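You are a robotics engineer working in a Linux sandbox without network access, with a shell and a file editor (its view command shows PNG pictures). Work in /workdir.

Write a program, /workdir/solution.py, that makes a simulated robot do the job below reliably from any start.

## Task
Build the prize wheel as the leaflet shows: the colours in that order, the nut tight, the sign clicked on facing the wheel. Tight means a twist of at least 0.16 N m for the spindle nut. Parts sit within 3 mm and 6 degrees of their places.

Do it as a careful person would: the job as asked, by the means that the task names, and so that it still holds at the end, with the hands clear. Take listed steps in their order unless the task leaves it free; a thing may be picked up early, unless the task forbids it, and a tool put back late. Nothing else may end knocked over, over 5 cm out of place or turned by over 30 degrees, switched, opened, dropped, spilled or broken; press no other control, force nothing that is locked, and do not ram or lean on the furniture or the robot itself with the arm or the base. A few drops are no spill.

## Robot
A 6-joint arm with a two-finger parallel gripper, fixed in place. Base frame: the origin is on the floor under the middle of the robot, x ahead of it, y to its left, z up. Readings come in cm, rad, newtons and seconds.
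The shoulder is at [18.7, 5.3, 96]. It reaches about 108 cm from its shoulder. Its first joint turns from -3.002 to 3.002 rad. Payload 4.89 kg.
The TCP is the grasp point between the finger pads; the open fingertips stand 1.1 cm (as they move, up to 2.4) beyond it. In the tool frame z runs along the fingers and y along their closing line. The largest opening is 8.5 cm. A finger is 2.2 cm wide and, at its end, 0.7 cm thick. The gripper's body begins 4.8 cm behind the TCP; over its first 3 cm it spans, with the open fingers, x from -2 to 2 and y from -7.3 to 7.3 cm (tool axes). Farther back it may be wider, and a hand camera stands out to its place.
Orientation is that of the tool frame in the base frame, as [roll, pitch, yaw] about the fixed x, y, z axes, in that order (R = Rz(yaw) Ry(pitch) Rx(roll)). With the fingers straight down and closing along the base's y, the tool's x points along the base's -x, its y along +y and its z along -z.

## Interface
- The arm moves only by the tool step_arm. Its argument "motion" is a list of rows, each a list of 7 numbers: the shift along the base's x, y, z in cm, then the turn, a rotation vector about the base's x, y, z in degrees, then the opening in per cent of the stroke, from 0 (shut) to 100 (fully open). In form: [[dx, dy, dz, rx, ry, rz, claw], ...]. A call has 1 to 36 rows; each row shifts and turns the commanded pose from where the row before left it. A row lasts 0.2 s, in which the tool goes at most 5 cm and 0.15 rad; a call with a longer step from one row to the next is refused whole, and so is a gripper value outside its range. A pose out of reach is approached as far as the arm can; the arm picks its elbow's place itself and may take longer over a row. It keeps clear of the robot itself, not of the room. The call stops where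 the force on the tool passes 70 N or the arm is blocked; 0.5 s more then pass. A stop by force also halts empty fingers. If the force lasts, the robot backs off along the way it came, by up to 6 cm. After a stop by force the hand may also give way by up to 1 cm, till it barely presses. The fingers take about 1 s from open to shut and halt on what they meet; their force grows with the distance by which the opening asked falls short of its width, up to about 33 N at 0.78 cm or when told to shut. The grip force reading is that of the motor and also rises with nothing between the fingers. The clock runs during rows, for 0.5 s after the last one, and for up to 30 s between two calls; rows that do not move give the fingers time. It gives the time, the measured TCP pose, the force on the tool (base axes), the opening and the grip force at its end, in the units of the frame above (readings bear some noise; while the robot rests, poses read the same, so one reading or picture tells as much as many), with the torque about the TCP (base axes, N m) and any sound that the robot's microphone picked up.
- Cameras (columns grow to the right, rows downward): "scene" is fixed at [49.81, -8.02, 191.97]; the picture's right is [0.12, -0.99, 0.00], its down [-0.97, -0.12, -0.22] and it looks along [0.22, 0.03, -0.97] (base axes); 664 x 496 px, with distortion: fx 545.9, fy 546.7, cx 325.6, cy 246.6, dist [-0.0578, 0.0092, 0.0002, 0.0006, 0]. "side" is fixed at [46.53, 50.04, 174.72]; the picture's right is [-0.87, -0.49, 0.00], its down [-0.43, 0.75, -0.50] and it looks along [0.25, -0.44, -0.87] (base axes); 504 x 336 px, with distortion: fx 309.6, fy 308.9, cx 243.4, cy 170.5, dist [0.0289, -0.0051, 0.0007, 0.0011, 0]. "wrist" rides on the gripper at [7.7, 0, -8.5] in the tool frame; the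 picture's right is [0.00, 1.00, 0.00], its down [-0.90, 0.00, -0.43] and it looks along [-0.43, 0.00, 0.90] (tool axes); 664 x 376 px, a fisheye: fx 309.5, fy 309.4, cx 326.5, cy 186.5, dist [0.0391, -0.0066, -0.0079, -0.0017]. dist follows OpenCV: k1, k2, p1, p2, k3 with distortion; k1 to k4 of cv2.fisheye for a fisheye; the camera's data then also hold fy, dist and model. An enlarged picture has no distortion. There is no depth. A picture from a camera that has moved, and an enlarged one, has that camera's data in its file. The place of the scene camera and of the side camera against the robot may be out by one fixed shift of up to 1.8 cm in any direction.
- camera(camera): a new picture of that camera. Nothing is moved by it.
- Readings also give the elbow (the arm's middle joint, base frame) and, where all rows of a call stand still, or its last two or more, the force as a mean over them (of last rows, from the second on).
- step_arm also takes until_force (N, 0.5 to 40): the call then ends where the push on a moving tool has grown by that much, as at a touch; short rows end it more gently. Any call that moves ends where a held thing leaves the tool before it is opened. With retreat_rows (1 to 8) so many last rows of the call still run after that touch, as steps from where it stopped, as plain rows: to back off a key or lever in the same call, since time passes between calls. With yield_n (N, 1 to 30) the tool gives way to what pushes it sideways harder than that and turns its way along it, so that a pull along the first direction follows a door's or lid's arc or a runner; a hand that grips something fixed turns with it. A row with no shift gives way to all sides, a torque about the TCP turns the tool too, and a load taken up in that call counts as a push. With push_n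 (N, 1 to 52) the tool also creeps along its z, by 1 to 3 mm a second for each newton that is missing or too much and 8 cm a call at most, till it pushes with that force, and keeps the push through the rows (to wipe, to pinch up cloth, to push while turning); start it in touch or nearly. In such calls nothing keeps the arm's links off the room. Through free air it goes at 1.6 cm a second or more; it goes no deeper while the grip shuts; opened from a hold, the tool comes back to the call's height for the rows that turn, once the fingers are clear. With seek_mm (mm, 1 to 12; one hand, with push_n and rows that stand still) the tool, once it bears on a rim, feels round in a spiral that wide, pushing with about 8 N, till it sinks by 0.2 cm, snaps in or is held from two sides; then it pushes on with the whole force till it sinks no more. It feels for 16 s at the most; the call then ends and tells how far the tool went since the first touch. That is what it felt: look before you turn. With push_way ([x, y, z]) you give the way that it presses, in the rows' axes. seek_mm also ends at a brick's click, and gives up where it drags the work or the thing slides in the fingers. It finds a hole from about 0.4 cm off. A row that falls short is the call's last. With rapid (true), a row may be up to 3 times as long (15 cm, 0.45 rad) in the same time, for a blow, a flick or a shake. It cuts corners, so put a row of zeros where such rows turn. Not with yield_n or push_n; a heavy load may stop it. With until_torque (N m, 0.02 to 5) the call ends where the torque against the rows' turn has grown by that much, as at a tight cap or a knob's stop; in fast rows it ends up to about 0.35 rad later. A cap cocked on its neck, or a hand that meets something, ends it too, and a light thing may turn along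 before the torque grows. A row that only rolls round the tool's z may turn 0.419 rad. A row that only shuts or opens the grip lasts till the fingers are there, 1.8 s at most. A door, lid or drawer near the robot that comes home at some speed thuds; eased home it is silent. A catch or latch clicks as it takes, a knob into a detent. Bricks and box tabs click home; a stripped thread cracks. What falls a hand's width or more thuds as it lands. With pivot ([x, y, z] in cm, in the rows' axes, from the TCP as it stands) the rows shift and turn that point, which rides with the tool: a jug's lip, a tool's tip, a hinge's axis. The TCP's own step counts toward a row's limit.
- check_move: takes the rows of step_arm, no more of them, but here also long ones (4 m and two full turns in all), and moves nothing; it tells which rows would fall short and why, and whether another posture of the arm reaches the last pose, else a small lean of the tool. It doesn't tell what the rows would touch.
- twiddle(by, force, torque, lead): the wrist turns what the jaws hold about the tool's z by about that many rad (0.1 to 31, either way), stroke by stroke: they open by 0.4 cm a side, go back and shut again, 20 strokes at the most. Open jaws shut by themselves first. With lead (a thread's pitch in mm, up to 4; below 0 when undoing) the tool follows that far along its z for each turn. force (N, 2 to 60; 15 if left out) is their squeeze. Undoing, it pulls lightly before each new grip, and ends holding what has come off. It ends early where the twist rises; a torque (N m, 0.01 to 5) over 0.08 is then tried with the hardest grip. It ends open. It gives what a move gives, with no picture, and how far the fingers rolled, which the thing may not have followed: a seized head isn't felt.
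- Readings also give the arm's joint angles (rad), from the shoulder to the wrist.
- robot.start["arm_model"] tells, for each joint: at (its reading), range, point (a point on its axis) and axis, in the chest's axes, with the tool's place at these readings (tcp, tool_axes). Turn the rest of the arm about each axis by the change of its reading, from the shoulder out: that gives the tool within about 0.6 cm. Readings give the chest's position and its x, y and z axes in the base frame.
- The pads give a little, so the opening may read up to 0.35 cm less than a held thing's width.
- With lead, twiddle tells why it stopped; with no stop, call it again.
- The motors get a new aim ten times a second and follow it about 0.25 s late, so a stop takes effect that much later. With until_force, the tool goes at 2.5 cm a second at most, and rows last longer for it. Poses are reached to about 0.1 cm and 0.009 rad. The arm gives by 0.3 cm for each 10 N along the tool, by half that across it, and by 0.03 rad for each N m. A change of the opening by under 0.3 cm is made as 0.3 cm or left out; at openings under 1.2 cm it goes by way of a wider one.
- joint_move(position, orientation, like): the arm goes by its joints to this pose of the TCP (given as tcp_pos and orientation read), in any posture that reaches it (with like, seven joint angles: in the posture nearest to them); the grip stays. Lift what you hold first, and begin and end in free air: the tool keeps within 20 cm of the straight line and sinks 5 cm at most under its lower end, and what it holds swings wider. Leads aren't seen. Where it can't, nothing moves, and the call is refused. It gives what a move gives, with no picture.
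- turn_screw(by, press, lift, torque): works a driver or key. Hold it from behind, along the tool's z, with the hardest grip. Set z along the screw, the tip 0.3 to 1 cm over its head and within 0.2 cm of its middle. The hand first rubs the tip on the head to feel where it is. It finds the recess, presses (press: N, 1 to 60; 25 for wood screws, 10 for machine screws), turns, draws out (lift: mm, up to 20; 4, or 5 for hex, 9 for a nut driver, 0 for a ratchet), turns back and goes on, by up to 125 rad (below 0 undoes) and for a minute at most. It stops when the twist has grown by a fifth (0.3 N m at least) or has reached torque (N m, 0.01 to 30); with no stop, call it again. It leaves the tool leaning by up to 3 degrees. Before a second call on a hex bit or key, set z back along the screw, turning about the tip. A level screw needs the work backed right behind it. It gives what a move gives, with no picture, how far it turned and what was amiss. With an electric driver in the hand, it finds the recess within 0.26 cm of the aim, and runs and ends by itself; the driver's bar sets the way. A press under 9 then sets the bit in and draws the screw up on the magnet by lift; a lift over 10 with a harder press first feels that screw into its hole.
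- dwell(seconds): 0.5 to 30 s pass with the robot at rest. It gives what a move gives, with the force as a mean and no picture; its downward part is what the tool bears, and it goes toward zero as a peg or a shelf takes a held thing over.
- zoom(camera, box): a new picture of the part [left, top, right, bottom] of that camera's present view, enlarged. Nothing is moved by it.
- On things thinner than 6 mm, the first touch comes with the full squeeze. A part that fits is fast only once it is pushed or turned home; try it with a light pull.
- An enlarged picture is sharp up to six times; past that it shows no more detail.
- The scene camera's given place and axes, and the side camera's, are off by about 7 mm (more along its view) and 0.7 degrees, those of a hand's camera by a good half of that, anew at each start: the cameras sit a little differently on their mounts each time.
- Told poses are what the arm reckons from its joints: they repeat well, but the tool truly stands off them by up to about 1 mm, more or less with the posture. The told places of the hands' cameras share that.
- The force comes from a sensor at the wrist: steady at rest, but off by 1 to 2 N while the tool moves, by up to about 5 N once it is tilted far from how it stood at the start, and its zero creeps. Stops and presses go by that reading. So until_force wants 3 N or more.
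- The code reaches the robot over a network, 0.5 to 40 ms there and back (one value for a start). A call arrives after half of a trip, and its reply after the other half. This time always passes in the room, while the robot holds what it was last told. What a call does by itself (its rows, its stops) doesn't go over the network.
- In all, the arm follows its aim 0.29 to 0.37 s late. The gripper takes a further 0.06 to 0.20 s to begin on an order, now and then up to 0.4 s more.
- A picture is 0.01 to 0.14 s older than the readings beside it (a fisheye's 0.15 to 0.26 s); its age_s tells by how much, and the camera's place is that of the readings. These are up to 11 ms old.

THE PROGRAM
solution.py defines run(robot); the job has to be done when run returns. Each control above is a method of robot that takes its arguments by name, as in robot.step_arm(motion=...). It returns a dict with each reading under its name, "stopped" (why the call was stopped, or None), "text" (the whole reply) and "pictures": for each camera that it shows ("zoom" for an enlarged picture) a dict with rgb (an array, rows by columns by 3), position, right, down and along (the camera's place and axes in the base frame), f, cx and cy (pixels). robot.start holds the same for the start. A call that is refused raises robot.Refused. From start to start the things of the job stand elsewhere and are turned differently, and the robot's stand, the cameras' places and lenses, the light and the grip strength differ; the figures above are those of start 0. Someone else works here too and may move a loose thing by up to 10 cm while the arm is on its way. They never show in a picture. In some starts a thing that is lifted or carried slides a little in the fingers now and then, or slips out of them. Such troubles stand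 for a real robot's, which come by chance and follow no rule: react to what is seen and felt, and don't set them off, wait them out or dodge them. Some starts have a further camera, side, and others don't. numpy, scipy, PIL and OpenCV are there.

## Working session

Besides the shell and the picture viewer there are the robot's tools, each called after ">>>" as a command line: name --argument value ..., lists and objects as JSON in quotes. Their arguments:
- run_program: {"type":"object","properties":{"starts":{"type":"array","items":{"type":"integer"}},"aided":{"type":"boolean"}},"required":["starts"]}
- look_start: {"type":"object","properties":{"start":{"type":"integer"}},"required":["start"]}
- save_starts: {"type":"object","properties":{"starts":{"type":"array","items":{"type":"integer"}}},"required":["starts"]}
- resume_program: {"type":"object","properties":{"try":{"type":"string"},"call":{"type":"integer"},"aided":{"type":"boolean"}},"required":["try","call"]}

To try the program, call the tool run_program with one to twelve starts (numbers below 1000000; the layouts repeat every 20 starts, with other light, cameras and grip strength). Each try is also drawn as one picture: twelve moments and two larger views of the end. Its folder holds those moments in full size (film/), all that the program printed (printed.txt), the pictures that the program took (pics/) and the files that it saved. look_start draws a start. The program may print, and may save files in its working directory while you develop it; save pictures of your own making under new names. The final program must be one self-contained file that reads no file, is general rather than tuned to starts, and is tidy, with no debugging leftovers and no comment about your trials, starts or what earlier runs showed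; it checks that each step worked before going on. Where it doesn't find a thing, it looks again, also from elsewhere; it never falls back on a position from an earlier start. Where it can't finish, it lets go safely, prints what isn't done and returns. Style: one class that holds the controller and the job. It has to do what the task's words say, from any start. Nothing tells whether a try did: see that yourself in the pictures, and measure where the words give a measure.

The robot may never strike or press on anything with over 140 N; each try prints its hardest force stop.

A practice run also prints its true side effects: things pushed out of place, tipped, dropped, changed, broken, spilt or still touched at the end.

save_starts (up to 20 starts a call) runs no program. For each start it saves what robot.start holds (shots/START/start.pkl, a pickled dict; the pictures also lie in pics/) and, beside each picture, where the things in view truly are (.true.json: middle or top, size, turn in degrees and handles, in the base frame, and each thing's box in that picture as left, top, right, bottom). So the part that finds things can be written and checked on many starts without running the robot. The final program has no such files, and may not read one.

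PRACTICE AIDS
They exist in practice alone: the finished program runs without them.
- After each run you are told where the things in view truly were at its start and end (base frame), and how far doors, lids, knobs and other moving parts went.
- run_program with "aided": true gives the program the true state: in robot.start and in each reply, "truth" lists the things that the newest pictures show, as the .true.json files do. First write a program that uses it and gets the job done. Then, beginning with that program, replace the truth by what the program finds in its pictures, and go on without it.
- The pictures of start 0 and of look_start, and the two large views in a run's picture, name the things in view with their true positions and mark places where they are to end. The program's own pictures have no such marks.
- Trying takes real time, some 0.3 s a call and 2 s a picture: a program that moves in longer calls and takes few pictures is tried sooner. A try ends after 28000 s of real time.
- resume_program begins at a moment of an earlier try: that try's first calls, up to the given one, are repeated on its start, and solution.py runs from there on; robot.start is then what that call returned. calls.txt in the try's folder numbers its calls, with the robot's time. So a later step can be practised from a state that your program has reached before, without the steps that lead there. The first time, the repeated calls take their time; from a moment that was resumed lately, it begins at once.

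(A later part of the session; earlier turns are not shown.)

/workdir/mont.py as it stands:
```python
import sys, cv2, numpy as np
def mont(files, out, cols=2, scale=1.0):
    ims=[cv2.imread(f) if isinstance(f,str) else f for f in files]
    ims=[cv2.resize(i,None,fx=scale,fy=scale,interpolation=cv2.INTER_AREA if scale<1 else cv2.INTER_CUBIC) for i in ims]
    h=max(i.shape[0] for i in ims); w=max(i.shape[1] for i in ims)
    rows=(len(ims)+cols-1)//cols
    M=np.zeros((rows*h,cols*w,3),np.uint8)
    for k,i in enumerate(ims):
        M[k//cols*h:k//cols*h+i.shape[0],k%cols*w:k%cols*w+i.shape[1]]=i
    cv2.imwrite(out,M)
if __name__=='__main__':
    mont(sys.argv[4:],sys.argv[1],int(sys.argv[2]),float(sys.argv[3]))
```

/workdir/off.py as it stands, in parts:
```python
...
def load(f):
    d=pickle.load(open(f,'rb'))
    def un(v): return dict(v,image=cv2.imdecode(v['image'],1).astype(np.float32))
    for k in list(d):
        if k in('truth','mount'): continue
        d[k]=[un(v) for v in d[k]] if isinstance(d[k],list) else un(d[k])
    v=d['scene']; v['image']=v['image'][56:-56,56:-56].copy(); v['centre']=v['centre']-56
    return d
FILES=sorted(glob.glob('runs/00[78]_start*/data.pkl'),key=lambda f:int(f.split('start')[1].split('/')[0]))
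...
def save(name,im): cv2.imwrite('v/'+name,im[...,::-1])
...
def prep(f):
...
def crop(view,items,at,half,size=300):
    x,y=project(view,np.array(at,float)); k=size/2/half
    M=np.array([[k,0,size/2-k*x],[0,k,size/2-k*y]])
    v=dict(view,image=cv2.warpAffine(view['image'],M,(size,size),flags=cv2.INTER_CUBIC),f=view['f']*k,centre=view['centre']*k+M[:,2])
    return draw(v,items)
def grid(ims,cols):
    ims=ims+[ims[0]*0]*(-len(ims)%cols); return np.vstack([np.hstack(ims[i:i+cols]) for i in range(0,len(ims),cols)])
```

```bash
cd /workdir && cat src/40_arm.py src/50_find.py
```

```text
class PrizeWheelBuilder:
    """Controls the robot and does the job."""

    def __init__(self, robot):
        self.robot = robot
        self.reading = robot.start
        self.aim = self.tool()
        self.claw = 100.0
        self.table = 75.0
        self.poses = {}
        self.seats = {}
        self.fixtures = []
        self.order = []
        self.held = None
        self.grasp = None
        self.white = {'scene': None, 'wrist': None}
        self.mount = inverse(self.aim) @ camera_pose(robot.start['pictures']['wrist'])
        self.lens_error = {'scene': np.eye(4), 'wrist': np.eye(4)}
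        arm = robot.start['arm_model']
        points, axes = np.array(arm['point']), np.array(arm['axis'])
        self.limits = np.array(arm['range'])[[0, 1, 3, 4, 5, 6]]
        self.shoulder = points[0] + robot.start['chest position']
        self.links = [np.linalg.norm(np.cross(points[b] - points[a], axes[1])) for a, b in ((1, 3), (3, 4), (4, 6))]
        self.links[2] = abs((points[6] - points[4]) @ axes[5])
        self.side_offset = (points[6] - points[0]) @ axes[1]
        self.hand_length = (arm['tcp'] - points[5]) @ axes[6]

    # ------------------------------------------------------------ where things are

    def where(self, name):
        if name == self.held:
            return self.tool() @ inverse(self.grasp)
        if name in self.seats:
            carrier, seat = self.seats[name]
            return self.where(carrier) @ seat
        return self.poses[name]

    def middle(self, name):
        return apply(self.where(name), shape_of(name)['middle'])

    def solids(self, without=()):
        """Everything that is known to stand on the table."""
        result = list(self.fixtures)
        for name in self.poses:
            if name != self.held and name not in without:
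                own = shape_of(name)['solids'] + (LEAFLET_PROP if name == 'leaflet' else [])
                result += placed_solids(own, self.where(name))
        return result

    # ------------------------------------------------------------ the arm

    def tool(self):
        pose = frame(self.reading['tcp_pos'])
        pose[:3, :3] = Rotation.from_euler('xyz', self.reading['orientation']).as_matrix()
        return pose

    def gap(self):
        return self.reading['finger_gap']

    def posture(self, pose, slack=0.0):
        """Joint angles for a tool pose and the arm's wrist as balls, or None out of easy reach."""
        upper, fore, link = self.links
        wrist = pose[:3, 3] - self.hand_length * pose[:3, 2] - self.shoulder
        if np.hypot(*wrist[:2]) < self.side_offset + 5:
            return None
        swing = np.arctan2(wrist[1], wrist[0]) - np.arcsin(self.side_offset / np.hypot(*wrist[:2]))
        plane = frame(turn=swing * Z)
        rest = (plane.T @ pose @ FINGERS_DOWN)[:3, :3]
        pitch, lean, roll = np.arctan2(rest[0, 2], rest[2, 2]), -np.arcsin(rest[1, 2]), np.arctan2(rest[1, 0], rest[1, 1])
        ahead, left = plane[:3, 0], plane[:3, 1]
        bend = wrist - link * (np.cos(pitch) * ahead - np.sin(pitch) * Z)
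        out, up = bend @ ahead, bend[2]
        cosine = (out ** 2 + up ** 2 - upper ** 2 - fore ** 2) / (2 * upper * fore)
        if abs(cosine) > np.cos(0.26 - slack) or abs(lean) > 1.2:
            return None
        elbow = np.arccos(cosine)
        lift = np.arctan2(out, up) - np.arctan2(fore * np.sin(elbow), upper + fore * cosine)
        joints = np.array([swing, lift, elbow, lift + elbow - pitch, np.pi / 2 - lean, -roll])
        if (np.abs(joints - self.limits.mean(1)) > np.ptp(self.limits, axis=1) / 2 - 0.15 + slack).any():
            return None
        end = bend - self.side_offset * left
        back = -(np.sin(lift + elbow) * ahead + np.cos(lift + elbow) * Z)
        middles = np.array([wrist, wrist - 2 * pose[:3, 2], bend, (bend + end) / 2, end, end + 9 * back, end + 18 * back])
        return joints, np.c_[middles + self.shoulder, np.full(len(middles), 6.0)]

    @staticmethod
    def orientation(joints):
        """The tool's axes at these joint angles."""
        swing, lift, elbow, bend, lean, roll = joints
        return (frame(turn=swing * Z) @ frame(turn=(lift + elbow - bend) * Y) @ frame(turn=(np.pi / 2 - lean) * X)
                @ frame(turn=-roll * Z) @ FINGERS_DOWN)

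    def clearance(self, pose, gap, solids, slack=0.0, load=None):
        """The room round the hand, the arm and a load at a tool pose; -9 out of reach."""
        posture = self.posture(pose, slack)
        if posture is None:
            return -9.0
        balls = np.vstack([hand_balls(gap), CAMERA_BALLS] + ([] if load is None else [load]))
        balls[:, :3] = apply(pose, balls[:, :3])
        balls = np.vstack([balls, posture[1]])
        room = np.minimum(distances(balls[:, :3], solids, 9), balls[:, 2] - self.table)
        return (room - balls[:, 3] - 0.5 * (balls[:, 3] > 1.8)).min()

    def note(self, reply):
        self.reading = reply
        return reply

    def move(self, poses, pace=4.5, rest=2, **options):
        """Moves the tool straight from pose to pose, at most 'pace' cm a row. Returns why it stopped early."""
        rows, aim = [], self.aim
        for pose in poses:
            length, turn = np.linalg.norm(pose[:3, 3] - aim[:3, 3]), np.linalg.norm(turn_between(aim, pose))
            for left in range(int(np.ceil(max(length / pace, turn / min(0.14, 0.1 * pace), 1e-9))), 0, -1):
                row = np.round(np.r_[pose[:3, 3] - aim[:3, 3], np.degrees(turn_between(aim, pose))] / left, 2)
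                aim = nudged(aim, np.r_[row[:3], np.radians(row[3:])], aim[:3, 3])
                rows.append([*row.tolist(), self.claw])
        rows += [[0, 0, 0, 0, 0, 0, self.claw]] * rest
        for first in range(0, len(rows), 36):
            stopped = self.note(self.robot.step_arm(motion=rows[first:first + 36], **options))['stopped']
            if stopped:
                self.aim = self.tool()
                return stopped
        self.aim = aim
        lag = np.linalg.norm(aim[:3, 3] - self.reading['tcp_pos']) + 10 * np.linalg.norm(turn_between(aim, self.tool()))
        if 'push_n' in options or lag > (0.2 if rest > 1 and not options else 2):
            self.aim = self.tool()
        return None

    def set_gap(self, gap):
        self.claw = float(np.clip(100 * gap / STROKE, 0, 100))
        self.move([], rest=1)

    def between(self, first, second):
        """Poses on the straight line between two, turning the way that the wrist's joints allow."""
        ends = [self.posture(pose, 0.2) for pose in (first, second)]
        if None in ends:
            return None
        shift, change = second[:3, 3] - first[:3, 3], ends[1][0] - ends[0][0]
        turn = np.abs([change[0] - change[5], change[1] + change[2] - change[3], change[4]]).sum()
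        count = int(np.ceil(max(np.linalg.norm(shift) / 2.2, turn / 0.13, 1e-9)))
        return [shifted(self.orientation(ends[0][0] + change * part), first[:3, 3] + shift * part)
                for part in np.arange(1, count + 1) / count]

    def load_balls(self):
        """The held part as balls in the tool frame."""
        if not self.held:
            return None
        shape = shape_of(self.held)
        grid = np.array(list(itertools.product(*[np.linspace(low, high, 2 + int((high - low) / 1.1)) for low, high
                                                 in zip(shape['hull'].min(0), shape['hull'].max(0))])))
        points = np.vstack([grid[distances(grid, shape['solids'], 1) < 0.3], shape['hull'][::3]])
        return np.c_[apply(inverse(self.grasp), points), np.zeros(len(points))]

    def route(self, goal):
        """The lowest clear way to a tool pose as a list of poses, or None."""
        solids, load, gap = self.solids(), self.load_balls(), self.gap()
        needs = [min(1.3, self.clearance(pose, gap, solids, 0.2, load) - 0.15) for pose in (self.aim, goal)]
        top = max(self.aim[2, 3], goal[2, 3])
        ways = sorted(itertools.product((None, 0, 1.5, 3, 5, 8, 12, 18, 26), (0, 4, 12, 24)),
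                      key=lambda way: -1 + way[1] * 99 if way[0] is None else way[0] + 0.4 * way[1])
        for rise, tuck in ways:
            corners = [self.aim, goal]
            if rise is not None:
                for k, pose in enumerate((self.aim, goal)):
                    outward = (pose[:3, 3] - self.shoulder) * [1, 1, 0]
                    inward = -unit(outward) * np.clip(np.linalg.norm(outward) - 48, 0, tuck)
                    corners.insert(k + 1, shifted(pose, inward + (top + rise - pose[2, 3]) * Z))
            legs = [self.between(a, b) for a, b in zip(corners, corners[1:])]
            if None in legs:
                continue
            path = sum(legs, [])
            for pose in path[::4] + path:
                need = min([1.3] + [least + 0.25 * max(np.linalg.norm(pose[:3, 3] - end[:3, 3]) - 3, 0)
                                    for least, end in zip(needs, (self.aim, goal))])
                if self.clearance(pose, gap, solids, 0.1, load) < need:
                    break
            else:
                return path
        return None

    def travel(self, goal, rest=3):
        """Goes to a tool pose through free air."""
        path = self.route(goal)
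        if path is None:
            raise RuntimeError('there is no clear way for the arm')
        stopped = self.move(path, rest=rest)
        if stopped:
            raise RuntimeError(f'the arm was {stopped}')

    # ------------------------------------------------------------ the cameras

    def wrist_camera(self, pose):
        return pose @ self.mount @ self.lens_error['wrist']

    def snapshot(self, spot, radius):
        """An enlarged wrist picture of the ball round the spot."""
        lens = self.robot.start['pictures']['wrist']
        local = apply(inverse(self.wrist_camera(self.tool())), spot)
        off_axis = np.arctan2(np.hypot(*local[:2]), local[2])
        middle = unit(local[:2]) * lens['f'] * off_axis * (1 + lens['dist'][0] * off_axis ** 2) + [lens['cx'], lens['cy']]
        half = np.clip(lens['f'] * np.arcsin(min(radius / np.linalg.norm(local), 0.7)), 50, None)
        size = np.array(lens['rgb'].shape[1::-1])
        middle = np.clip(middle, 20, size - 20)
        box = np.r_[np.maximum(middle - half, 0), np.minimum(middle + half, size)]
        picture = self.robot.zoom(camera='wrist', box=[int(value) for value in box])['pictures']['zoom']
        tool = camera_pose(picture) @ inverse(self.mount)
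        balls = hand_balls(self.gap())
        balls[:, :3] = apply(tool, balls[:, :3])
        return dict(make_view(picture, self.wrist_camera(tool), self.white['wrist'], balls), tool=tool)

    def viewpoint(self, spot, distance, pitch=-12, yaw=0):
        """A tool pose in reach that has the wrist camera at about this distance from the spot, or None.

        At a pitch of -12 degrees the camera looks straight down; yaw counts from the way outward.
        """
        solids, load = self.solids(), self.load_balls()
        tall = [solid for solid in solids if solid[2] > 20 and solid[1][2] > self.table + 5]
        sight = self.mount[:3, :3] @ [0, -np.sin(0.23), np.cos(0.23)]
        options = itertools.product((0, 10, 20, 30, 42, 55), (0, -25, 25, -55, 55, -90, 90), (1, 1.25, 1.6))
        for lean, swing, far in sorted(options, key=lambda o: o[0] + 0.4 * abs(o[1]) + 50 * o[2]):
            pose = turned(Z, heading(spot - self.shoulder) + yaw + swing) @ turned(Y, -pitch - lean) @ FINGERS_DOWN
            pose[:3, 3] = spot - pose[:3, :3] @ (far * distance * sight + self.mount[:3, 3])
            if (self.clearance(pose, self.gap(), solids, load=load) > 1.5
                    and not hidden(spot[None] + 1.5 * Z, self.wrist_camera(pose)[:3, 3], tall)[0] and self.route(pose)):
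                return pose
        return None

    def look_at(self, spot, radius, distance, pitch=-12, yaw=0):
        pose = self.viewpoint(spot, distance, pitch, yaw)
        if pose is None:
            raise RuntimeError('there is no place to look from')
        self.travel(pose)
        return self.snapshot(spot, radius)

    def overview(self):
        """Swings the arm aside and joins enlarged pictures of the scene camera into one view."""
        side = 1 if self.aim[1, 3] > 25 else -1
        self.travel(turned(Z, side * 78) @ shifted(FINGERS_DOWN, [46, 0, self.table + 36]), rest=0)
        lens = self.robot.start['pictures']['scene']
        size, scale = np.array(lens['rgb'].shape[1::-1]), 2.8
        whole = dict(rgb=None, f=lens['f'] * scale, cx=lens['cx'] * scale, cy=lens['cy'] * scale)
        canvas = np.zeros((*(size[::-1] * scale).astype(int), 3), np.uint8)
        for corner in itertools.product(range(3), repeat=2):
            box = np.r_[np.maximum(size * corner / 3 - 8, 0), np.minimum(size * (np.array(corner) + 1) / 3 + 8, size)]
            tile = self.robot.zoom(camera='scene', box=[int(value) for value in box])['pictures']['zoom']
            ratio = whole['f'] / tile['f']
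            warp = np.array([[ratio, 0, whole['cx'] - ratio * tile['cx']], [0, ratio, whole['cy'] - ratio * tile['cy']]])
            cv2.warpAffine(tile['rgb'], warp, canvas.shape[1::-1], canvas, cv2.INTER_LINEAR, cv2.BORDER_TRANSPARENT)
        return make_view(dict(whole, rgb=canvas), self.lens_error['scene'] @ camera_pose(lens), self.white['scene'])

    # ------------------------------------------------------------ finding things

    def riders(self, name):
        """The parts that have been put on this one, directly or not."""
        direct = [part for part, (carrier, _) in self.seats.items() if carrier == name]
        return direct + [part for rider in direct for part in self.riders(rider)]

    def model(self, name):
        """A part's shape together with what rides on it; of the wheel, which may spin, the rim alone."""
        own, pieces = shape_of(name), []
        for rider in self.riders(name):
            piece = placed(shape_of(rider), inverse(self.where(name)) @ self.where(rider))
            if rider == 'wheel':
                piece['edges'] = placed(RIM, inverse(self.where(name)) @ self.where(rider))['edges']
            elif rider in WEDGES and name != 'wheel':
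                piece['edges'] = piece['edges'][:0]
            pieces.append(piece)
        return dict(own, **{key: joined(own, *pieces)[key] for key in ('edges', 'solids')})

    def occluders(self, name):
        load = placed_solids(shape_of(self.held)['solids'], self.where(self.held)) if self.held else []
        return self.solids([name, *self.riders(name), *BOARDS]) + (load if name != self.held else [])

    def floor_under(self, point, without):
        """The height of whatever broad thing lies under the point: table, board, foot or wheel."""
        heights = self.table + np.arange(0, 5, 0.1)
        broad = [solid for solid in self.solids(['leaflet', *without]) if solid[2] > 8]
        solid = distances(np.c_[np.tile(point[:2], (len(heights), 1)), heights - 0.05], broad, 1) < 0
        return heights[solid].max(initial=self.table)

    def put(self, name, pose):
        """Records where a thing is."""
        if name == self.held:
            self.grasp = inverse(pose) @ self.tool()
        elif name in self.seats:
            carrier = self.seats[name][0]
            self.seats[name] = carrier, inverse(self.where(carrier)) @ pose
        else:
            self.poses[name] = pose

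    def candidates(self, name, view, spots, half, count=6):
        """Scored poses, best first, at which the view may show the thing near one of the spots."""
        shape, others, eye = self.model(name), self.occluders(name), view['camera'][:3, 3]
        own = self.poses if name in BOARDS else [name, *self.riders(name)]
        large, found, result = shape['radius'] > 8, [], []
        freedom = (1.5, 0.01, 0.1, 10) if large else (1.5, 0.03, 12, 10)
        for spot in spots:
            found += search(name, shape, view, np.r_[spot[:2], self.floor_under(spot, own)], half)
        for _, pose in distinct(found, shape, 3 * count):
            middle = apply(pose, shape['middle'])
            floor = self.floor_under(middle, own)
            rise = floor - apply(pose, shape['hull'])[:, 2].min()
            pose = shifted(pose, (middle - eye) * rise / (middle[2] - eye[2]))
            if len(result) < count and (large or not hidden(middle[None] + (rise + 0.2) * Z, eye, others)[0]):
                pose, support, _ = fit(shape, pose, [view], freedom, 0.5 if large else 0.25, others)
                shown = len(seen_edges(shape, pose, view, others)[0]) / len(seen_edges(shape, pose, view, whole=True)[0])
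                usual = (1.0 if tilt(pose) < 45 else 0.9) * (1.0 if floor < self.table + 1.1 else 0.8)
                result.append((support[0] * min(1.0, 0.3 + shown) * usual * colour_match(name, pose, view, others), pose))
        return distinct(result, shape, count)

    def settle(self, name, pose, views):
        """The best fit of a part near a pose, tried from several tilts, and its score."""
        shape, others = self.model(name), self.occluders(name)
        leans = [(0, 0)] + ([] if shape['radius'] > 8 else list(circle(0.25, 6)))
        starts = [nudged(pose, np.r_[0, 0, 0, lean, 0], apply(pose, shape['middle'])) for lean in leans]
        freedom = (1, 0.002, 0.02, 15) if name == 'foot' else (1, 1 if len(views) > 1 else 0.08, 15, 15)
        fits = [fit(shape, start, views, freedom, 0.3, others) for start in starts]
        pose, support, _ = fit(shape, max(fits, key=lambda result: result[1].sum())[0], views, freedom, 0.06, others)
        return support.min() * max(colour_match(name, pose, view, others) for view in views), pose

    def recognise(self, name, view, spot, half):
        """Looks for a loose thing in a wrist picture; records its pose and tells whether it is there."""
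        starts = [pose for _, pose in self.candidates(name, view, [spot[:2]], half, 4)[:2]]
        starts += [self.where(name)] if name in self.poses else []
        score, pose = max((self.settle(name, start, [view]) for start in starts), key=lambda entry: entry[0],
                          default=(0, None))
        if score > shape_of(name).get('sure', 0.6):
            self.put(name, pose)
            return True
        return False

    def places_to_look(self, name):
        """Spots and ranges: where the thing was last, round there, where a new overview shows it, everywhere."""
        if name in self.poses:
            last = self.middle(name)
            yield last, 2.5
            yield last, 12
        self.poses.pop(name, None) if not self.riders(name) else None
        for _, pose in self.candidates(name, self.overview(), TILES, 12, 10)[:5]:
            yield apply(pose, shape_of(name)['middle']), 3
        for tile in TILES:
            yield np.r_[tile, self.table], 13

    def sightings(self, name):
        """Wrist pictures in which the thing has been recognised."""
        radius = shape_of(name)['radius']
        for spot, half in self.places_to_look(name):
            distance = np.clip(2.1 * (radius + half), 22, 42)
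            if self.viewpoint(spot, distance) is not None:
                view = self.look_at(spot, radius + half + 0.5, distance)
                if self.recognise(name, view, spot, half):
                    yield view
        raise RuntimeError(f'the {name} is not to be found')

    def locate(self, name):
        """Finds a loose thing and measures it from two sides; returns the two pictures."""
        shape = shape_of(name)
        for first in self.sightings(name):
            views = [first, self.look_at(self.middle(name), shape['radius'] + 2, max(19, 2.3 * shape['radius']), 18)]
            score, pose = self.settle(name, self.where(name), views)
            if score > shape.get('sure', 0.55):
                self.put(name, pose)
                return views

    def refit(self, name, views, freedom, blur=0.15):
        """Corrects a thing's pose by the views; tells whether they show it there."""
        pose, support, _ = fit(self.model(name), self.where(name), views, freedom, blur, self.occluders(name))
        if support[-1] > shape_of(name).get('sure', 0.55):
            self.put(name, pose)
            return True
        return False

    def note_best(self, name, view, spots, half=12):
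        found = self.candidates(name, view, spots, half, 10)
        if found and found[0][0] > 0.4:
            self.poses[name] = found[0][1]
        return name in self.poses

    def calibrate_wrist(self):
        """Finds the wrist camera's error, its white and the table's height from views all round the wheel."""
        next(self.sightings('wheel'))
        wheel = SHAPES['wheel']
        views = [self.look_at(self.middle('wheel'), 11.5, 27, pitch, yaw)
                 for pitch, yaw in ((-12, 0), (18, 0), (12, -75), (-25, -80), (-25, 80), (12, 75))]
        error, self.poses['wheel'] = hand_eye(wheel, self.where('wheel'), views)
        self.lens_error['wrist'] = self.lens_error['wrist'] @ error
        spots = apply(self.where('wheel'), wheel['spots'])
        self.white['wrist'] = np.median([colour_at(dict(view, camera=view['camera'] @ error), spots) for view in views], 0)
        views = self.locate('foot')
        foot = fit(SHAPES['foot'], self.where('foot'), views, (1, 1, 0.02, 10), 0.3)[0]
        by_wheel = self.where('wheel')[2, 3] - 0.9
        self.table = by_wheel if abs(by_wheel - foot[2, 3]) < 0.4 else foot[2, 3]
        self.poses['foot'] = shifted(turned(Z, heading(foot[:3, 0])), np.r_[foot[:2, 3], self.table])

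    def calibrate_scene(self):
        """Takes an overview and sets its camera right by the wheel and the foot."""
        view = self.overview()
        both = joined(*(placed(SHAPES[name], self.where(name)) for name in ('wheel', 'foot')))
        seen = self.candidates('wheel', view, [self.middle('wheel')], 6)[0][1]
        start = frame((seen[:3, 3] - self.where('wheel')[:3, 3]))
        error, support, _ = fit(both, start, [view], (2, 2, 0.7, 0.7), 0.5)
        if support[0] < 0.6:
            raise RuntimeError('the scene camera could not be calibrated')
        self.lens_error['scene'] = inverse(error) @ self.lens_error['scene']
        return dict(view, camera=inverse(error) @ view['camera'])

    def read_leaflet(self, view):
        """The colours of the leaflet's view from above, clockwise from the pointer."""
        leaflet, costs = self.where('leaflet'), []
        for sector in range(8):
            turns = np.radians(90 - 45 * sector + np.array([-14, -10, 10, 14]))
            spots = [COLOUR_DISC + radius * np.r_[np.cos(turn), np.sin(turn), 0] for turn in turns for radius in (1.7, 2.1, 2.5)]
            rgb = colour_at(view, apply(leaflet, spots))
            costs.append([np.sqrt(unlikeness(colour, rgb, view['white'])) for colour in WEDGES])
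        return [WEDGES[k] for k in linear_sum_assignment(costs)[1]]

    def survey(self):
        """Calibrates both cameras, reads the leaflet and notes where everything lies."""
        self.poses, view = {}, self.overview()
        if not self.note_best('wheel', view, TILES):
            raise RuntimeError('the wheel is not to be found')
        view['white'] = self.white['scene'] = colour_at(view, apply(self.where('wheel'), SHAPES['wheel']['spots']))
        if not (self.note_best('foot', view, TILES) and self.note_best('leaflet', view, LEAFLET_TILES, 6.5)):
            raise RuntimeError('the foot or the leaflet is not to be found')
        self.calibrate_wrist()
        view = self.calibrate_scene()
        self.note_best('leaflet', view, [self.middle('leaflet')], 6.5)
        self.poses['leaflet'] = fit(SHAPES['leaflet'], self.where('leaflet'), [view], (1, 0.1, 1, 3), 0.15)[0]
        self.order = self.read_leaflet(view)
        boards = [pose for _, pose in self.candidates(BOARDS[0], view, TILES, 12)]
        for name in BOARDS:
            self.poses[name] = boards[0]
            boards = [pose for pose in boards if np.linalg.norm(pose[:3, 3] - boards[0][:3, 3]) > 23]
        boards = sorted((self.poses[name] for name in BOARDS), key=lambda pose: np.linalg.norm(pose[:3, 3] - self.middle('wheel')))
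        self.poses.update(zip(BOARDS, boards))
        self.fixtures = placed_solids(RACK, boards[0])
        for name in (*WEDGES, 'sign', 'arrow', 'collar', 'cover', 'nut'):
            self.note_best(name, view, TILES)
        self.note_best('post', view, [apply(boards[0], POST_HOLDER)], 2)
```

```bash
cd /workdir && cat src/60_handle.py; cat e3.py
```

```text
    # ------------------------------------------------------------ picking and placing

    def grip_cost(self, name, pose, grip, solids, margin):
        """What speaks against having the fingers round a part that has this pose; infinite if they can't be."""
        tool, width = pose @ grip[1], grip[2]
        opened = min(width + margin, STROKE)
        if self.clearance(tool, width, solids) < 0.08 or self.clearance(tool, opened, solids) < 0.08:
            return np.inf
        back = shifted(tool, -4 * tool[:3, 2])
        if min(self.clearance(back, opened, solids), self.clearance(shifted(tool, 5 * Z), opened, solids)) < 0.3:
            return np.inf
        room = self.clearance(shifted(tool, 0.55 * Z), min(opened + 0.3, STROKE), solids)
        joints = self.posture(tool)[0]
        return 4 * max(0.7 - room, 0) + angle(-tool[:3, 2], Z) / 40 + 0.15 * joints[5] ** 2 / np.pi

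    def best_grip(self, name, pose, goals, firm):
        """The cheapest grip that can take a part from a pose to one of the goals, as (cost, grip, goal)."""
        solids, best = self.solids([name]), (np.inf, None, None)
        for grip in sorted(GRIPS[kind(name)], key=lambda grip: grip[0]):
            cost = grip[0] * (1 if firm else 0.2)
            if cost >= best[0] or (firm and grip[0] > 1.99):
                break
            cost += self.grip_cost(name, pose, grip, solids, 1.4)
            for goal in goals if cost < best[0] else ():
                best = min(best, (cost + self.grip_cost(name, goal, grip, solids, 0.9), grip, goal), key=lambda b: b[0])
        return best

    def plan(self, name, goals):
        """A grip and where to take the part with it: one of the goals, else a stop on the way."""
        cost, grip, goal = self.best_grip(name, self.where(name), goals, True)
        if grip is None:
            raise RuntimeError(f'there is no way to grip the {name}')
        return grip, goal

    def pick(self, name, grip, views):
        """Takes hold of a part and lifts it."""
        _, grasp, width = grip
        shape, opened = shape_of(name), min(width + 1.4, STROKE)
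        self.set_gap(opened)
        tool = self.where(name) @ grasp
        self.travel(shifted(tool, -4 * tool[:3, 2]))
        if not self.refit(name, views + [self.snapshot(self.middle(name), shape['radius'] + 1)], (0.3, 0.3, 5, 5)):
            raise RuntimeError(f'the {name} has been moved')
        tool = self.where(name) @ grasp
        if self.move([shifted(tool, -3 * tool[:3, 2]), tool], pace=0.5, until_force=6):
            self.move([shifted(self.aim, -4 * tool[:3, 2])])
            raise RuntimeError(f'the fingers met something on their way round the {name}')
        self.set_gap(0)
        if not -0.45 < self.gap() - width < 0.25:
            self.set_gap(opened)
            self.move([shifted(self.aim, -4 * tool[:3, 2])])
            raise RuntimeError(f'the fingers missed the {name}')
        self.held, self.grasp = name, grasp
        self.move([shifted(self.aim, 2.5 * Z)], pace=0.8)

    def measure_load(self):
        """Measures how the held part sits in the fingers."""
        name = self.held
        view = self.snapshot(self.middle(name), min(shape_of(name)['radius'] + 0.8, 6))
        if not self.refit(name, [view], (0.15, 0.15, 4, 4), 0.2):
            raise RuntimeError(f'the {name} does not sit in the fingers as it should')

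    def release(self):
        name, self.held = self.held, None
        self.poses[name] = self.tool() @ inverse(self.grasp)
        self.set_gap(self.gap() + 1.1)
        self.move([shifted(self.aim, 4.5 * Z)], pace=1.5, rest=3)

    def seats_for(self, name):
        """The poses, in its carrier's frame, that a part may have in the finished wheel."""
        carrier, place, _, _ = SEATS[kind(name)]
        if name in WEDGES:
            yaws = [-45 * self.order.index(name)]
        elif carrier == 'post':
            yaws = [heading((inverse(self.where('post')) @ self.where('foot'))[:3, 0])]
            yaws = [90 * round(yaws[0] / 90)]
        else:
            yaws = range(0, 360, shape_of(name)['period'] or 15)
        return [frame(place) @ turned(Z, yaw) for yaw in yaws]

    def sight_carrier(self, name, seat):
        """Holds the part near its place and measures both."""
        carrier, _, entry, _ = SEATS[kind(name)]
        goal = self.where(carrier) @ seat
        tool = goal @ self.grasp
        aside = unit(tool[:3, 0] * [1, 1, 0]) * (13 if name == 'wheel' else 0 if name in WEDGES else 2.5)
        self.travel(shifted(tool, (max(entry, 2.0) + 1.8) * Z - aside))
        self.measure_load()
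        if carrier != 'post':
            view = self.snapshot(self.where(carrier)[:3, 3] + 2 * Z, 12)
        else:
            view = self.snapshot(self.middle('post'), 6)
        freedom = (0.3, 0.002, 0.02, 3) if carrier == 'foot' else (0.3, 0.1, 1, 6)
        if not self.refit(carrier, [view], freedom):
            raise RuntimeError(f'the {carrier} is not where it was')

    def lower(self, name, seat):
        carrier, _, entry, push = SEATS[kind(name)]
        goal = self.where(carrier) @ seat @ self.grasp
        self.move([shifted(goal, (self.aim[2, 3] - goal[2, 3]) * Z), shifted(goal, (entry + 0.6) * Z)], pace=1.5)
        self.move([shifted(goal, -0.25 * Z)], pace=0.3, until_force=5)
        return goal
def fetch(b,name):
    for k in range(3):
        try:
            views=b.locate(name); carrier=SEATS[kind(name)][0]
            grip,goal=b.plan(name,[b.where(carrier)@s for s in b.seats_for(name)]); seat=inverse(b.where(carrier))@goal
            b.pick(name,grip,views); break
        except RuntimeError as e: print('!!',e)
    b.sight_carrier(name,seat); b.dump(); goal=b.lower(name,seat)
    print('left',b.tool()[:3,3]-goal[:3,3],'gap',b.gap()); b.dump()
    for f in (10,20,30):
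        b.move([shifted(goal,-(.2+.035*f)*Z)],pace=.15,until_force=f)
        print('left',b.tool()[:3,3]-goal[:3,3]); b.dump()
    return carrier,seat
def drop(b,name,carrier,seat):
    b.release(); b.seats[name]=carrier,seat
    b.refit(name,[b.snapshot(b.middle(name),shape_of(name)['radius']+1)],(.3,.3,5,5)); b.dump()
def run(robot):
    b=begin(robot); b.held=None; b.seats['nut']='foot',frame(6.6*Z)
    for k,n in enumerate(b.order): b.seats[n]='wheel',b.seats_for(n)[0]
    b.move([shifted(b.aim,5*Z)])
    for name in ['post','arrow']:
        drop(b,name,*fetch(b,name))
```

View /workdir/start0/pics/000_scene.png

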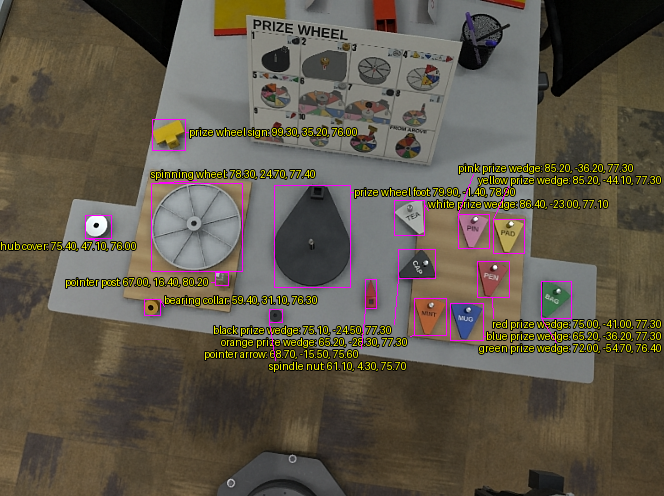

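```bash
cd /workdir && cat off.py && ls runs && python3 - <<'E'
import json,glob
for s in range(20):
    t={}
    for f in glob.glob(f'shots/{s}/pics/*.true.json'):
        d=json.load(open(f))
        for o in (d if isinstance(d,list) else d.get('things',d)):
            t[o['name']]=o
    out=[]
    for n in ('prize wheel foot','spinning wheel','prize wheel sign','spindle nut','bearing collar','hub cover','pointer post','pointer arrow'):
        o=t.get(n)
        if o: out.append('%s(%.0f,%.0f,%.1f t%s y%s)'%(n.split()[-1],*o['centre'],o.get('tilt'),o.get('turn',o.get('yaw'))))
    print(s,' '.join(out))
print(o)
E
```

```text
import pickle,glob,time,sys
from core import *
from mont import mont
def load(f):
    d=pickle.load(open(f,'rb'))
    def un(v): return dict(v,image=cv2.imdecode(v['image'],1).astype(np.float32))
    for k in list(d):
        if k in('truth','mount'): continue
        d[k]=[un(v) for v in d[k]] if isinstance(d[k],list) else un(d[k])
    v=d['scene']; v['image']=v['image'][56:-56,56:-56].copy(); v['centre']=v['centre']-56
    return d
FILES=sorted(glob.glob('runs/00[78]_start*/data.pkl'),key=lambda f:int(f.split('start')[1].split('/')[0]))
def tpose(n,t): return frame(t['centre'])@turned(Z,t['yaw'])@turned(X,t['tilt'] if t['tilt']>60 else 0)@frame(-shape_of(n)['middle'])
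def draw(view,items,crop=None):
    im=np.clip(view['image'],0,255).astype(np.uint8).copy()
    for k,(shape,pose) in enumerate(items):
        p,_=seen_edges(shape,pose,view)
        for x,y in project(view,p): cv2.circle(im,(int(round(x)),int(round(y))),1,((255,0,255),(0,255,255),(0,255,0))[k%3],-1)
    return im
def save(name,im): cv2.imwrite('v/'+name,im[...,::-1])
class Fake(PrizeWheelBuilder):
    def __init__(s):
        s.table=75.; s.poses={}; s.seats={}; s.fixtures=[]; s.held=None
TILES=list(itertools.product((48,72,96),range(-60,61,24)))
def prep(f):
    d=load(f); tr=d['truth']; E=pickle.load(open(f.replace('data','E'),'rb')); b=Fake()
    sv=d['scene']; W=tpose('wheel',tr['wheel']); F=tpose('foot',tr['foot']); sv['white']=None
    c=f.replace('data','prep')
    import os
    if not os.path.exists(c):
        both=joined(placed(SHAPES['wheel'],W),placed(SHAPES['foot'],F))
        s,p=b.candidates('wheel',sv,TILES,12)[0]
        G,su,_=fit(both,frame(np.r_[(p-W)[:2,3],0]),[sv],(2,2,.7,.7),.5)
        sv['camera']=inverse(G)@sv['camera']
        sv['white']=colour_at(sv,apply(W,SHAPES['wheel']['spots']))
        b.poses.update(wheel=W,foot=F)
        b.poses['leaflet']=b.candidates('leaflet',sv,itertools.product(range(73,110,12),range(-36,37,12)),6.5)[0][1]
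        cc=b.candidates('wheel board',sv,TILES,12)
        b.poses['wheel board'],b.poses['wedge board']=sorted([p for s,p in cc[:2]],key=lambda p:-p[1,3])
        pickle.dump((sv['camera'],sv['white'],b.poses),open(c,'wb'))
    sv['camera'],sv['white'],b.poses=pickle.load(open(c,'rb'))
    b.fixtures=placed_solids(RACK,b.poses['wheel board'])
    ww=np.median([colour_at(dict(v,camera=v['camera']@E),apply(W,SHAPES['wheel']['spots'])) for v in d['cal']],0)
    for k in d:
        if k in('truth','mount','scene'): continue
        for v in (d[k] if isinstance(d[k],list) else [d[k]]): v.update(camera=v['camera']@E,white=ww)
    return d,tr,b,sv
def crop(view,items,at,half,size=300):
    x,y=project(view,np.array(at,float)); k=size/2/half
    M=np.array([[k,0,size/2-k*x],[0,k,size/2-k*y]])
    v=dict(view,image=cv2.warpAffine(view['image'],M,(size,size),flags=cv2.INTER_CUBIC),f=view['f']*k,centre=view['centre']*k+M[:,2])
    return draw(v,items)
def grid(ims,cols):
    ims=ims+[ims[0]*0]*(-len(ims)%cols); return np.vstack([np.hstack(ims[i:i+cols]) for i in range(0,len(ims),cols)])
002_start0
003_start0
004_start2
005_start13
006_start0
007_start0
008_start1
008_start12
008_start13
008_start16
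008_start17
008_start18
008_start4
008_start9
009_start0
010_start0
011_start0
012_start0
013_start0
014_start0
015_start0
016_start0
0 foot(80,-1,78.9 t0 y-88.0) wheel(78,25,77.4 t0 y-90.0) sign(99,35,76.0 t103 y123.0) nut(61,4,75.7 t0 y-71.0) collar(59,31,76.3 t21 y-130.0) cover(75,47,76.0 t0 y43.0) post(67,16,80.2 t0 y-90.0) arrow(69,-16,75.6 t0 y98.0)
1 foot(66,0,78.9 t0 y-91.0) wheel(63,27,77.4 t0 y-86.0) sign(76,42,76.2 t90 y2.0) nut(65,45,75.7 t0 y106.0) collar(62,51,75.8 t0 y115.0) cover(45,40,76.6 t14 y166.0) post(53,18,80.2 t0 y-86.0) arrow(61,-39,76.5 t0 y89.0)
2 foot(70,0,78.9 t0 y-79.0) wheel(68,30,77.4 t0 y-90.0) sign(79,40,78.9 t0 y-90.0) nut(62,52,75.7 t0 y-46.0) collar(52,13,75.8 t0 y0.0) cover(52,6,76.0 t0 y17.0) post(57,21,80.2 t0 y-90.0) arrow(63,-48,75.6 t0 y79.0)
3 foot(65,-4,78.9 t0 y-94.0) wheel(63,25,77.4 t0 y-90.0) sign(80,30,76.0 t103 y-19.0) nut(50,43,75.7 t0 y-93.0) collar(44,12,75.8 t0 y61.0) cover(58,46,76.0 t0 y-116.0) post(52,16,80.2 t0 y-90.0) arrow(47,-8,75.6 t0 y-108.0)
4 foot(63,2,78.9 t0 y1.0) wheel(58,30,77.4 t0 y-90.0) sign(66,44,76.3 t127 y-179.0) nut(50,-6,75.7 t0 y10.0) collar(46,10,75.8 t0 y-87.0) cover(43,42,76.9 t0 y-55.0) post(47,21,80.2 t0 y-90.0) arrow(44,-38,76.5 t0 y-120.0)
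5 foot(71,-5,78.9 t0 y-177.0) wheel(68,30,77.4 t0 y-90.0) sign(80,14,76.0 t103 y164.0) nut(49,24,75.9 t16 y165.0) collar(56,51,75.8 t0 y-156.0) cover(51,31,76.9 t0 y-178.0) post(57,21,80.2 t0 y-90.0) arrow(56,-39,76.5 t0 y-90.0)
6 foot(81,-1,78.9 t0 y-161.0) wheel(78,25,77.4 t0 y-90.0) sign(95,32,76.0 t103 y-133.0) nut(58,21,75.7 t0 y-65.0) collar(59,4,75.8 t0 y-120.0) cover(74,44,76.0 t0 y126.0) post(67,16,80.2 t0 y-90.0) arrow(66,-44,76.5 t0 y-90.0)
7 foot(72,-11,78.9 t0 y-111.0) wheel(73,15,77.4 t0 y-90.0) sign(88,21,76.2 t90 y-131.0) nut(54,7,75.7 t0 y-23.0) collar(54,28,75.8 t0 y134.0) cover(70,37,76.0 t0 y70.0) post(62,6,80.2 t0 y-90.0) arrow(68,-66,75.6 t0 y-118.0)
8 foot(70,-14,78.9 t0 y-20.0) wheel(68,15,77.4 t0 y-90.0) sign(87,22,76.0 t103 y-117.0) nut(49,-7,75.7 t0 y141.0) collar(63,35,75.8 t0 y27.0) cover(52,0,76.0 t0 y155.0) post(57,6,80.2 t0 y-90.0) arrow(52,-56,76.5 t0 y82.0)
9 foot(70,3,78.9 t0 y99.0) wheel(68,34,77.4 t0 y-89.0) sign(84,46,76.2 t108 y52.0) nut(49,30,75.7 t0 y-97.0) collar(49,10,75.8 t0 y0.0) cover(49,37,76.5 t12 y125.0) post(57,26,80.2 t0 y-89.0) arrow(49,-34,76.3 t12 y78.0)
10 foot(66,-4,78.9 t0 y-89.0) wheel(63,25,77.4 t0 y-90.0) sign(81,36,76.0 t103 y49.0) nut(61,41,75.7 t0 y178.0) collar(60,46,75.8 t0 y166.0) cover(46,12,76.5 t12 y-15.0) post(52,16,80.2 t0 y-90.0) arrow(60,-55,75.6 t0 y62.0)
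11 foot(76,-3,78.9 t0 y-160.0) wheel(73,25,77.4 t0 y-90.0) sign(93,33,76.0 t103 y-156.0) nut(60,3,75.7 t0 y-74.0) collar(70,48,75.8 t0 y-143.0) cover(54,16,76.7 t17 y61.0) post(61,16,80.2 t0 y-90.0) arrow(57,-56,75.6 t0 y145.0)
12 foot(59,-7,78.9 t0 y-83.0) wheel(58,18,77.4 t0 y-90.0) sign(68,28,78.9 t0 y-90.0) nut(42,13,76.6 t0 y47.0) collar(41,3,75.8 t0 y-5.0) cover(56,40,76.0 t0 y-130.0) post(46,10,80.2 t0 y-90.0) arrow(51,-20,75.6 t0 y84.0)
13 foot(73,7,78.9 t0 y-107.0) wheel(73,35,77.4 t0 y-90.0) sign(90,43,76.0 t103 y-3.0) nut(54,34,76.3 t90 y-96.0) collar(57,51,75.8 t0 y158.0) cover(55,15,76.0 t0 y4.0) post(62,26,80.2 t0 y-90.0) arrow(55,-31,76.5 t0 y-57.0)
14 foot(75,8,78.9 t0 y47.0) wheel(73,35,77.4 t0 y-90.0) sign(94,37,76.0 t103 y165.0) nut(57,5,75.7 t0 y125.0) collar(64,52,75.8 t0 y157.0) cover(54,29,76.6 t14 y-34.0) post(62,26,80.2 t0 y-90.0) arrow(58,-38,76.5 t0 y47.0)
15 foot(70,-0,78.9 t0 y-85.0) wheel(65,29,77.4 t0 y-90.0) sign(86,39,76.0 t103 y-78.0) nut(51,6,75.7 t0 y-13.0) collar(66,13,75.8 t0 y-98.0) cover(62,50,76.0 t0 y42.0) post(54,21,80.2 t0 y-90.0) arrow(58,-36,76.5 t0 y-15.0)
16 foot(77,-2,78.9 t0 y-60.0) wheel(78,30,77.4 t0 y-90.0) sign(96,37,76.0 t103 y-68.0) nut(58,33,75.7 t0 y-9.0) collar(58,26,75.8 t0 y160.0) cover(70,45,76.5 t12 y68.0) post(67,21,80.2 t0 y-90.0) arrow(62,-46,75.9 t20 y-44.0)
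17 foot(62,-10,78.9 t0 y-62.0) wheel(63,15,77.4 t0 y-90.0) sign(80,26,76.0 t103 y163.0) nut(42,13,75.7 t0 y-134.0) collar(60,34,75.8 t0 y-58.0) cover(54,32,76.0 t0 y-97.0) post(52,6,80.2 t0 y-90.0) arrow(42,-19,75.6 t0 y-71.0)
18 foot(64,-6,78.9 t0 y-90.0) wheel(63,25,77.4 t0 y-90.0) sign(83,36,76.0 t103 y33.0) nut(44,-1,75.7 t0 y71.0) collar(50,6,75.8 t0 y93.0) cover(65,8,76.0 t0 y-70.0) post(52,16,80.2 t0 y-90.0) arrow(59,-51,75.6 t0 y-103.0)
19 foot(76,-8,78.9 t0 y149.0) wheel(72,23,77.4 t0 y-88.0) sign(92,33,76.0 t103 y101.0) nut(59,5,75.7 t0 y-29.0) collar(55,26,76.7 t0 y116.0) cover(65,39,76.5 t11 y35.0) post(61,15,80.2 t0 y-88.0) arrow(70,-58,75.6 t0 y49.0)
{'name': 'pointer arrow', 'centre': [70.5, -58.4, 75.6], 'size': [2.5, 6.4, 1.2], 'yaw': 49.0, 'tilt': 0, 'foot_top_z': [75.0, 76.2], 'box': [72, 331, 99, 361]}
```

```bash
cd /workdir
cat > t9.py <<'E'
from off import *
ims=[]
for f in FILES:
    d,tr,b,sv=prep(f)
    for v in d['sign'][:2]:
        ims.append(crop(v,[],tr['sign']['centre'],v['f']*5/np.linalg.norm(v['camera'][:3,3]-tr['sign']['centre']),220))
save('a.png',grid(ims,6))
E
python3 t9.py
```

```text
(no output)
```

View /workdir/v/a.png

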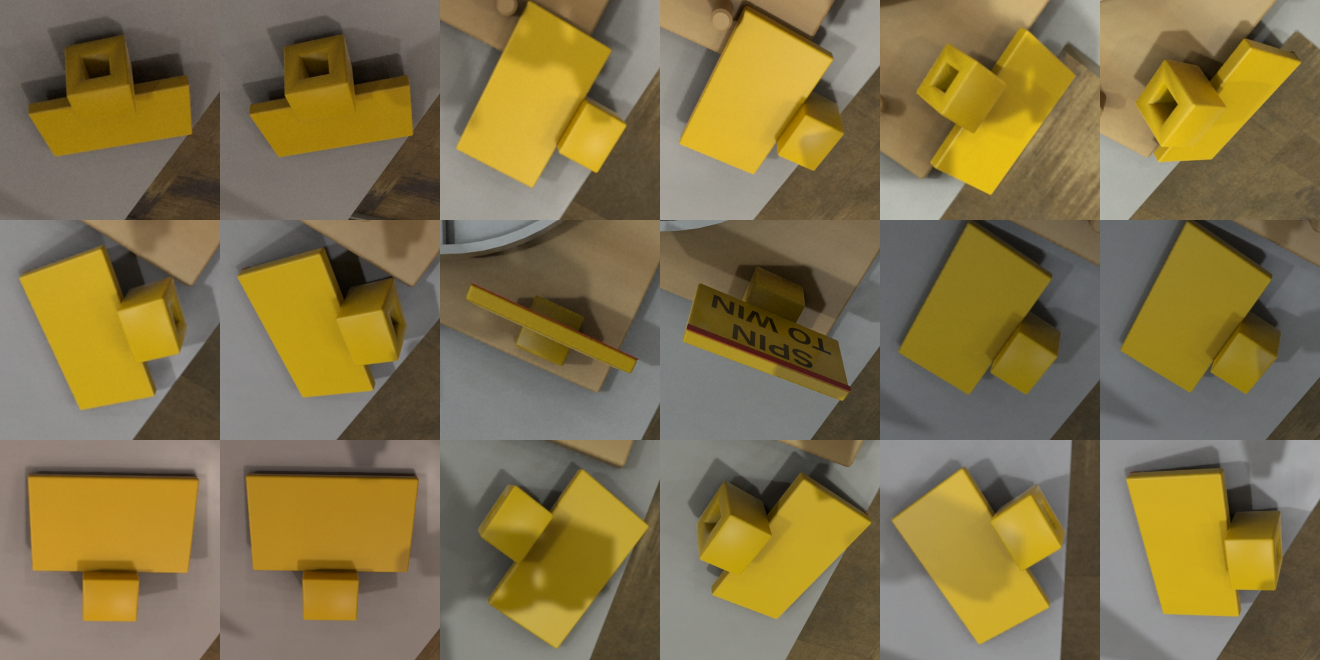

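```bash
cd /workdir && python3 - <<'E'
import pickle
s=pickle.load(open('shots/0/start.pkl','rb'))
print(s['arm_model']['range'])
E
grep -n "twiddle" -A3 runs/014_start0/printed.txt | head -30; tail -5 runs/016_start0/calls.txt; ls runs/016_start0/*.pkl
```

```text
[[-2.96706, 2.96706], [-1.65806, 1.95477], [0.0, 0.0], [0.03491, 2.86234], [-1.15192, 4.76475], [-2.96706, 2.96706], [-3.05433, 3.05433]]
2:   #268 twiddle {'by': 20, 'force': 15, 'torque': 0.2, 'lead': 1.25} rows 0  p [76.95 -1.47 84.71] f [-0.3 -0.2 -0.8] t [ 0.03 -0.01 -0.01] gap 3.99 | mean force: [-0.11, -0.27, -0.86] fingers rolled: 15.202 strokes: 7
3-{'name': 'spindle nut', 'centre': [77.0, -1.5, 82.8], 'size': [2.8, 2.8, 1.5], 'yaw': 129.0, 'tilt': 0, 'foot_top_z': [82.1, 83.6]} -88.0 -92.0 575.5
4:   #270 twiddle {'by': 20, 'force': 15, 'torque': 0.2, 'lead': 1.25} rows 0  p [76.96 -1.45 84.35] f [ 0.6 -0.3 -0.2] t [ 0.04  0.1  -0.03] gap 3.91 | mean force: [0.42, -0.15, -0.23] fingers rolled: 15.708 strokes: 6
5-{'name': 'spindle nut', 'centre': [77.0, -1.5, 82.5], 'size': [2.8, 2.8, 1.5], 'yaw': -51.0, 'tilt': 0, 'foot_top_z': [81.8, 83.3]} -88.0 -92.0 639.2
6:   #272 twiddle {'by': 20, 'force': 15, 'torque': 0.2, 'lead': 1.25} rows 0 STOP p [76.96 -1.44 84.3 ] f [ 0.   0.1 -0.4] t [-0.02  0.02 -0.01] gap 3.91 | mean force: [0.01, 0.07, -0.27] fingers rolled: 6.632 strokes: 5 stopped: the twist at the wrist rose to the torque asked for
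7-{'name': 'spindle nut', 'centre': [77.0, -1.5, 82.4], 'size': [2.8, 2.8, 1.5], 'yaw': -98.0, 'tilt': 0, 'foot_top_z': [81.6, 83.1]} -88.0 -92.0 687.2
312 762.8 s step_arm
313 766.1 s step_arm
314 768.0 s step_arm
315 769.9 s step_arm
316 769.9 s zoom
runs/016_start0/state287.pkl
runs/016_start0/state289.pkl
runs/016_start0/state290.pkl
runs/016_start0/state291.pkl
runs/016_start0/state292.pkl
runs/016_start0/state295.pkl
runs/016_start0/state308.pkl
runs/016_start0/state310.pkl
runs/016_start0/state311.pkl
runs/016_start0/state312.pkl
runs/016_start0/state313.pkl
runs/016_start0/state316.pkl
```

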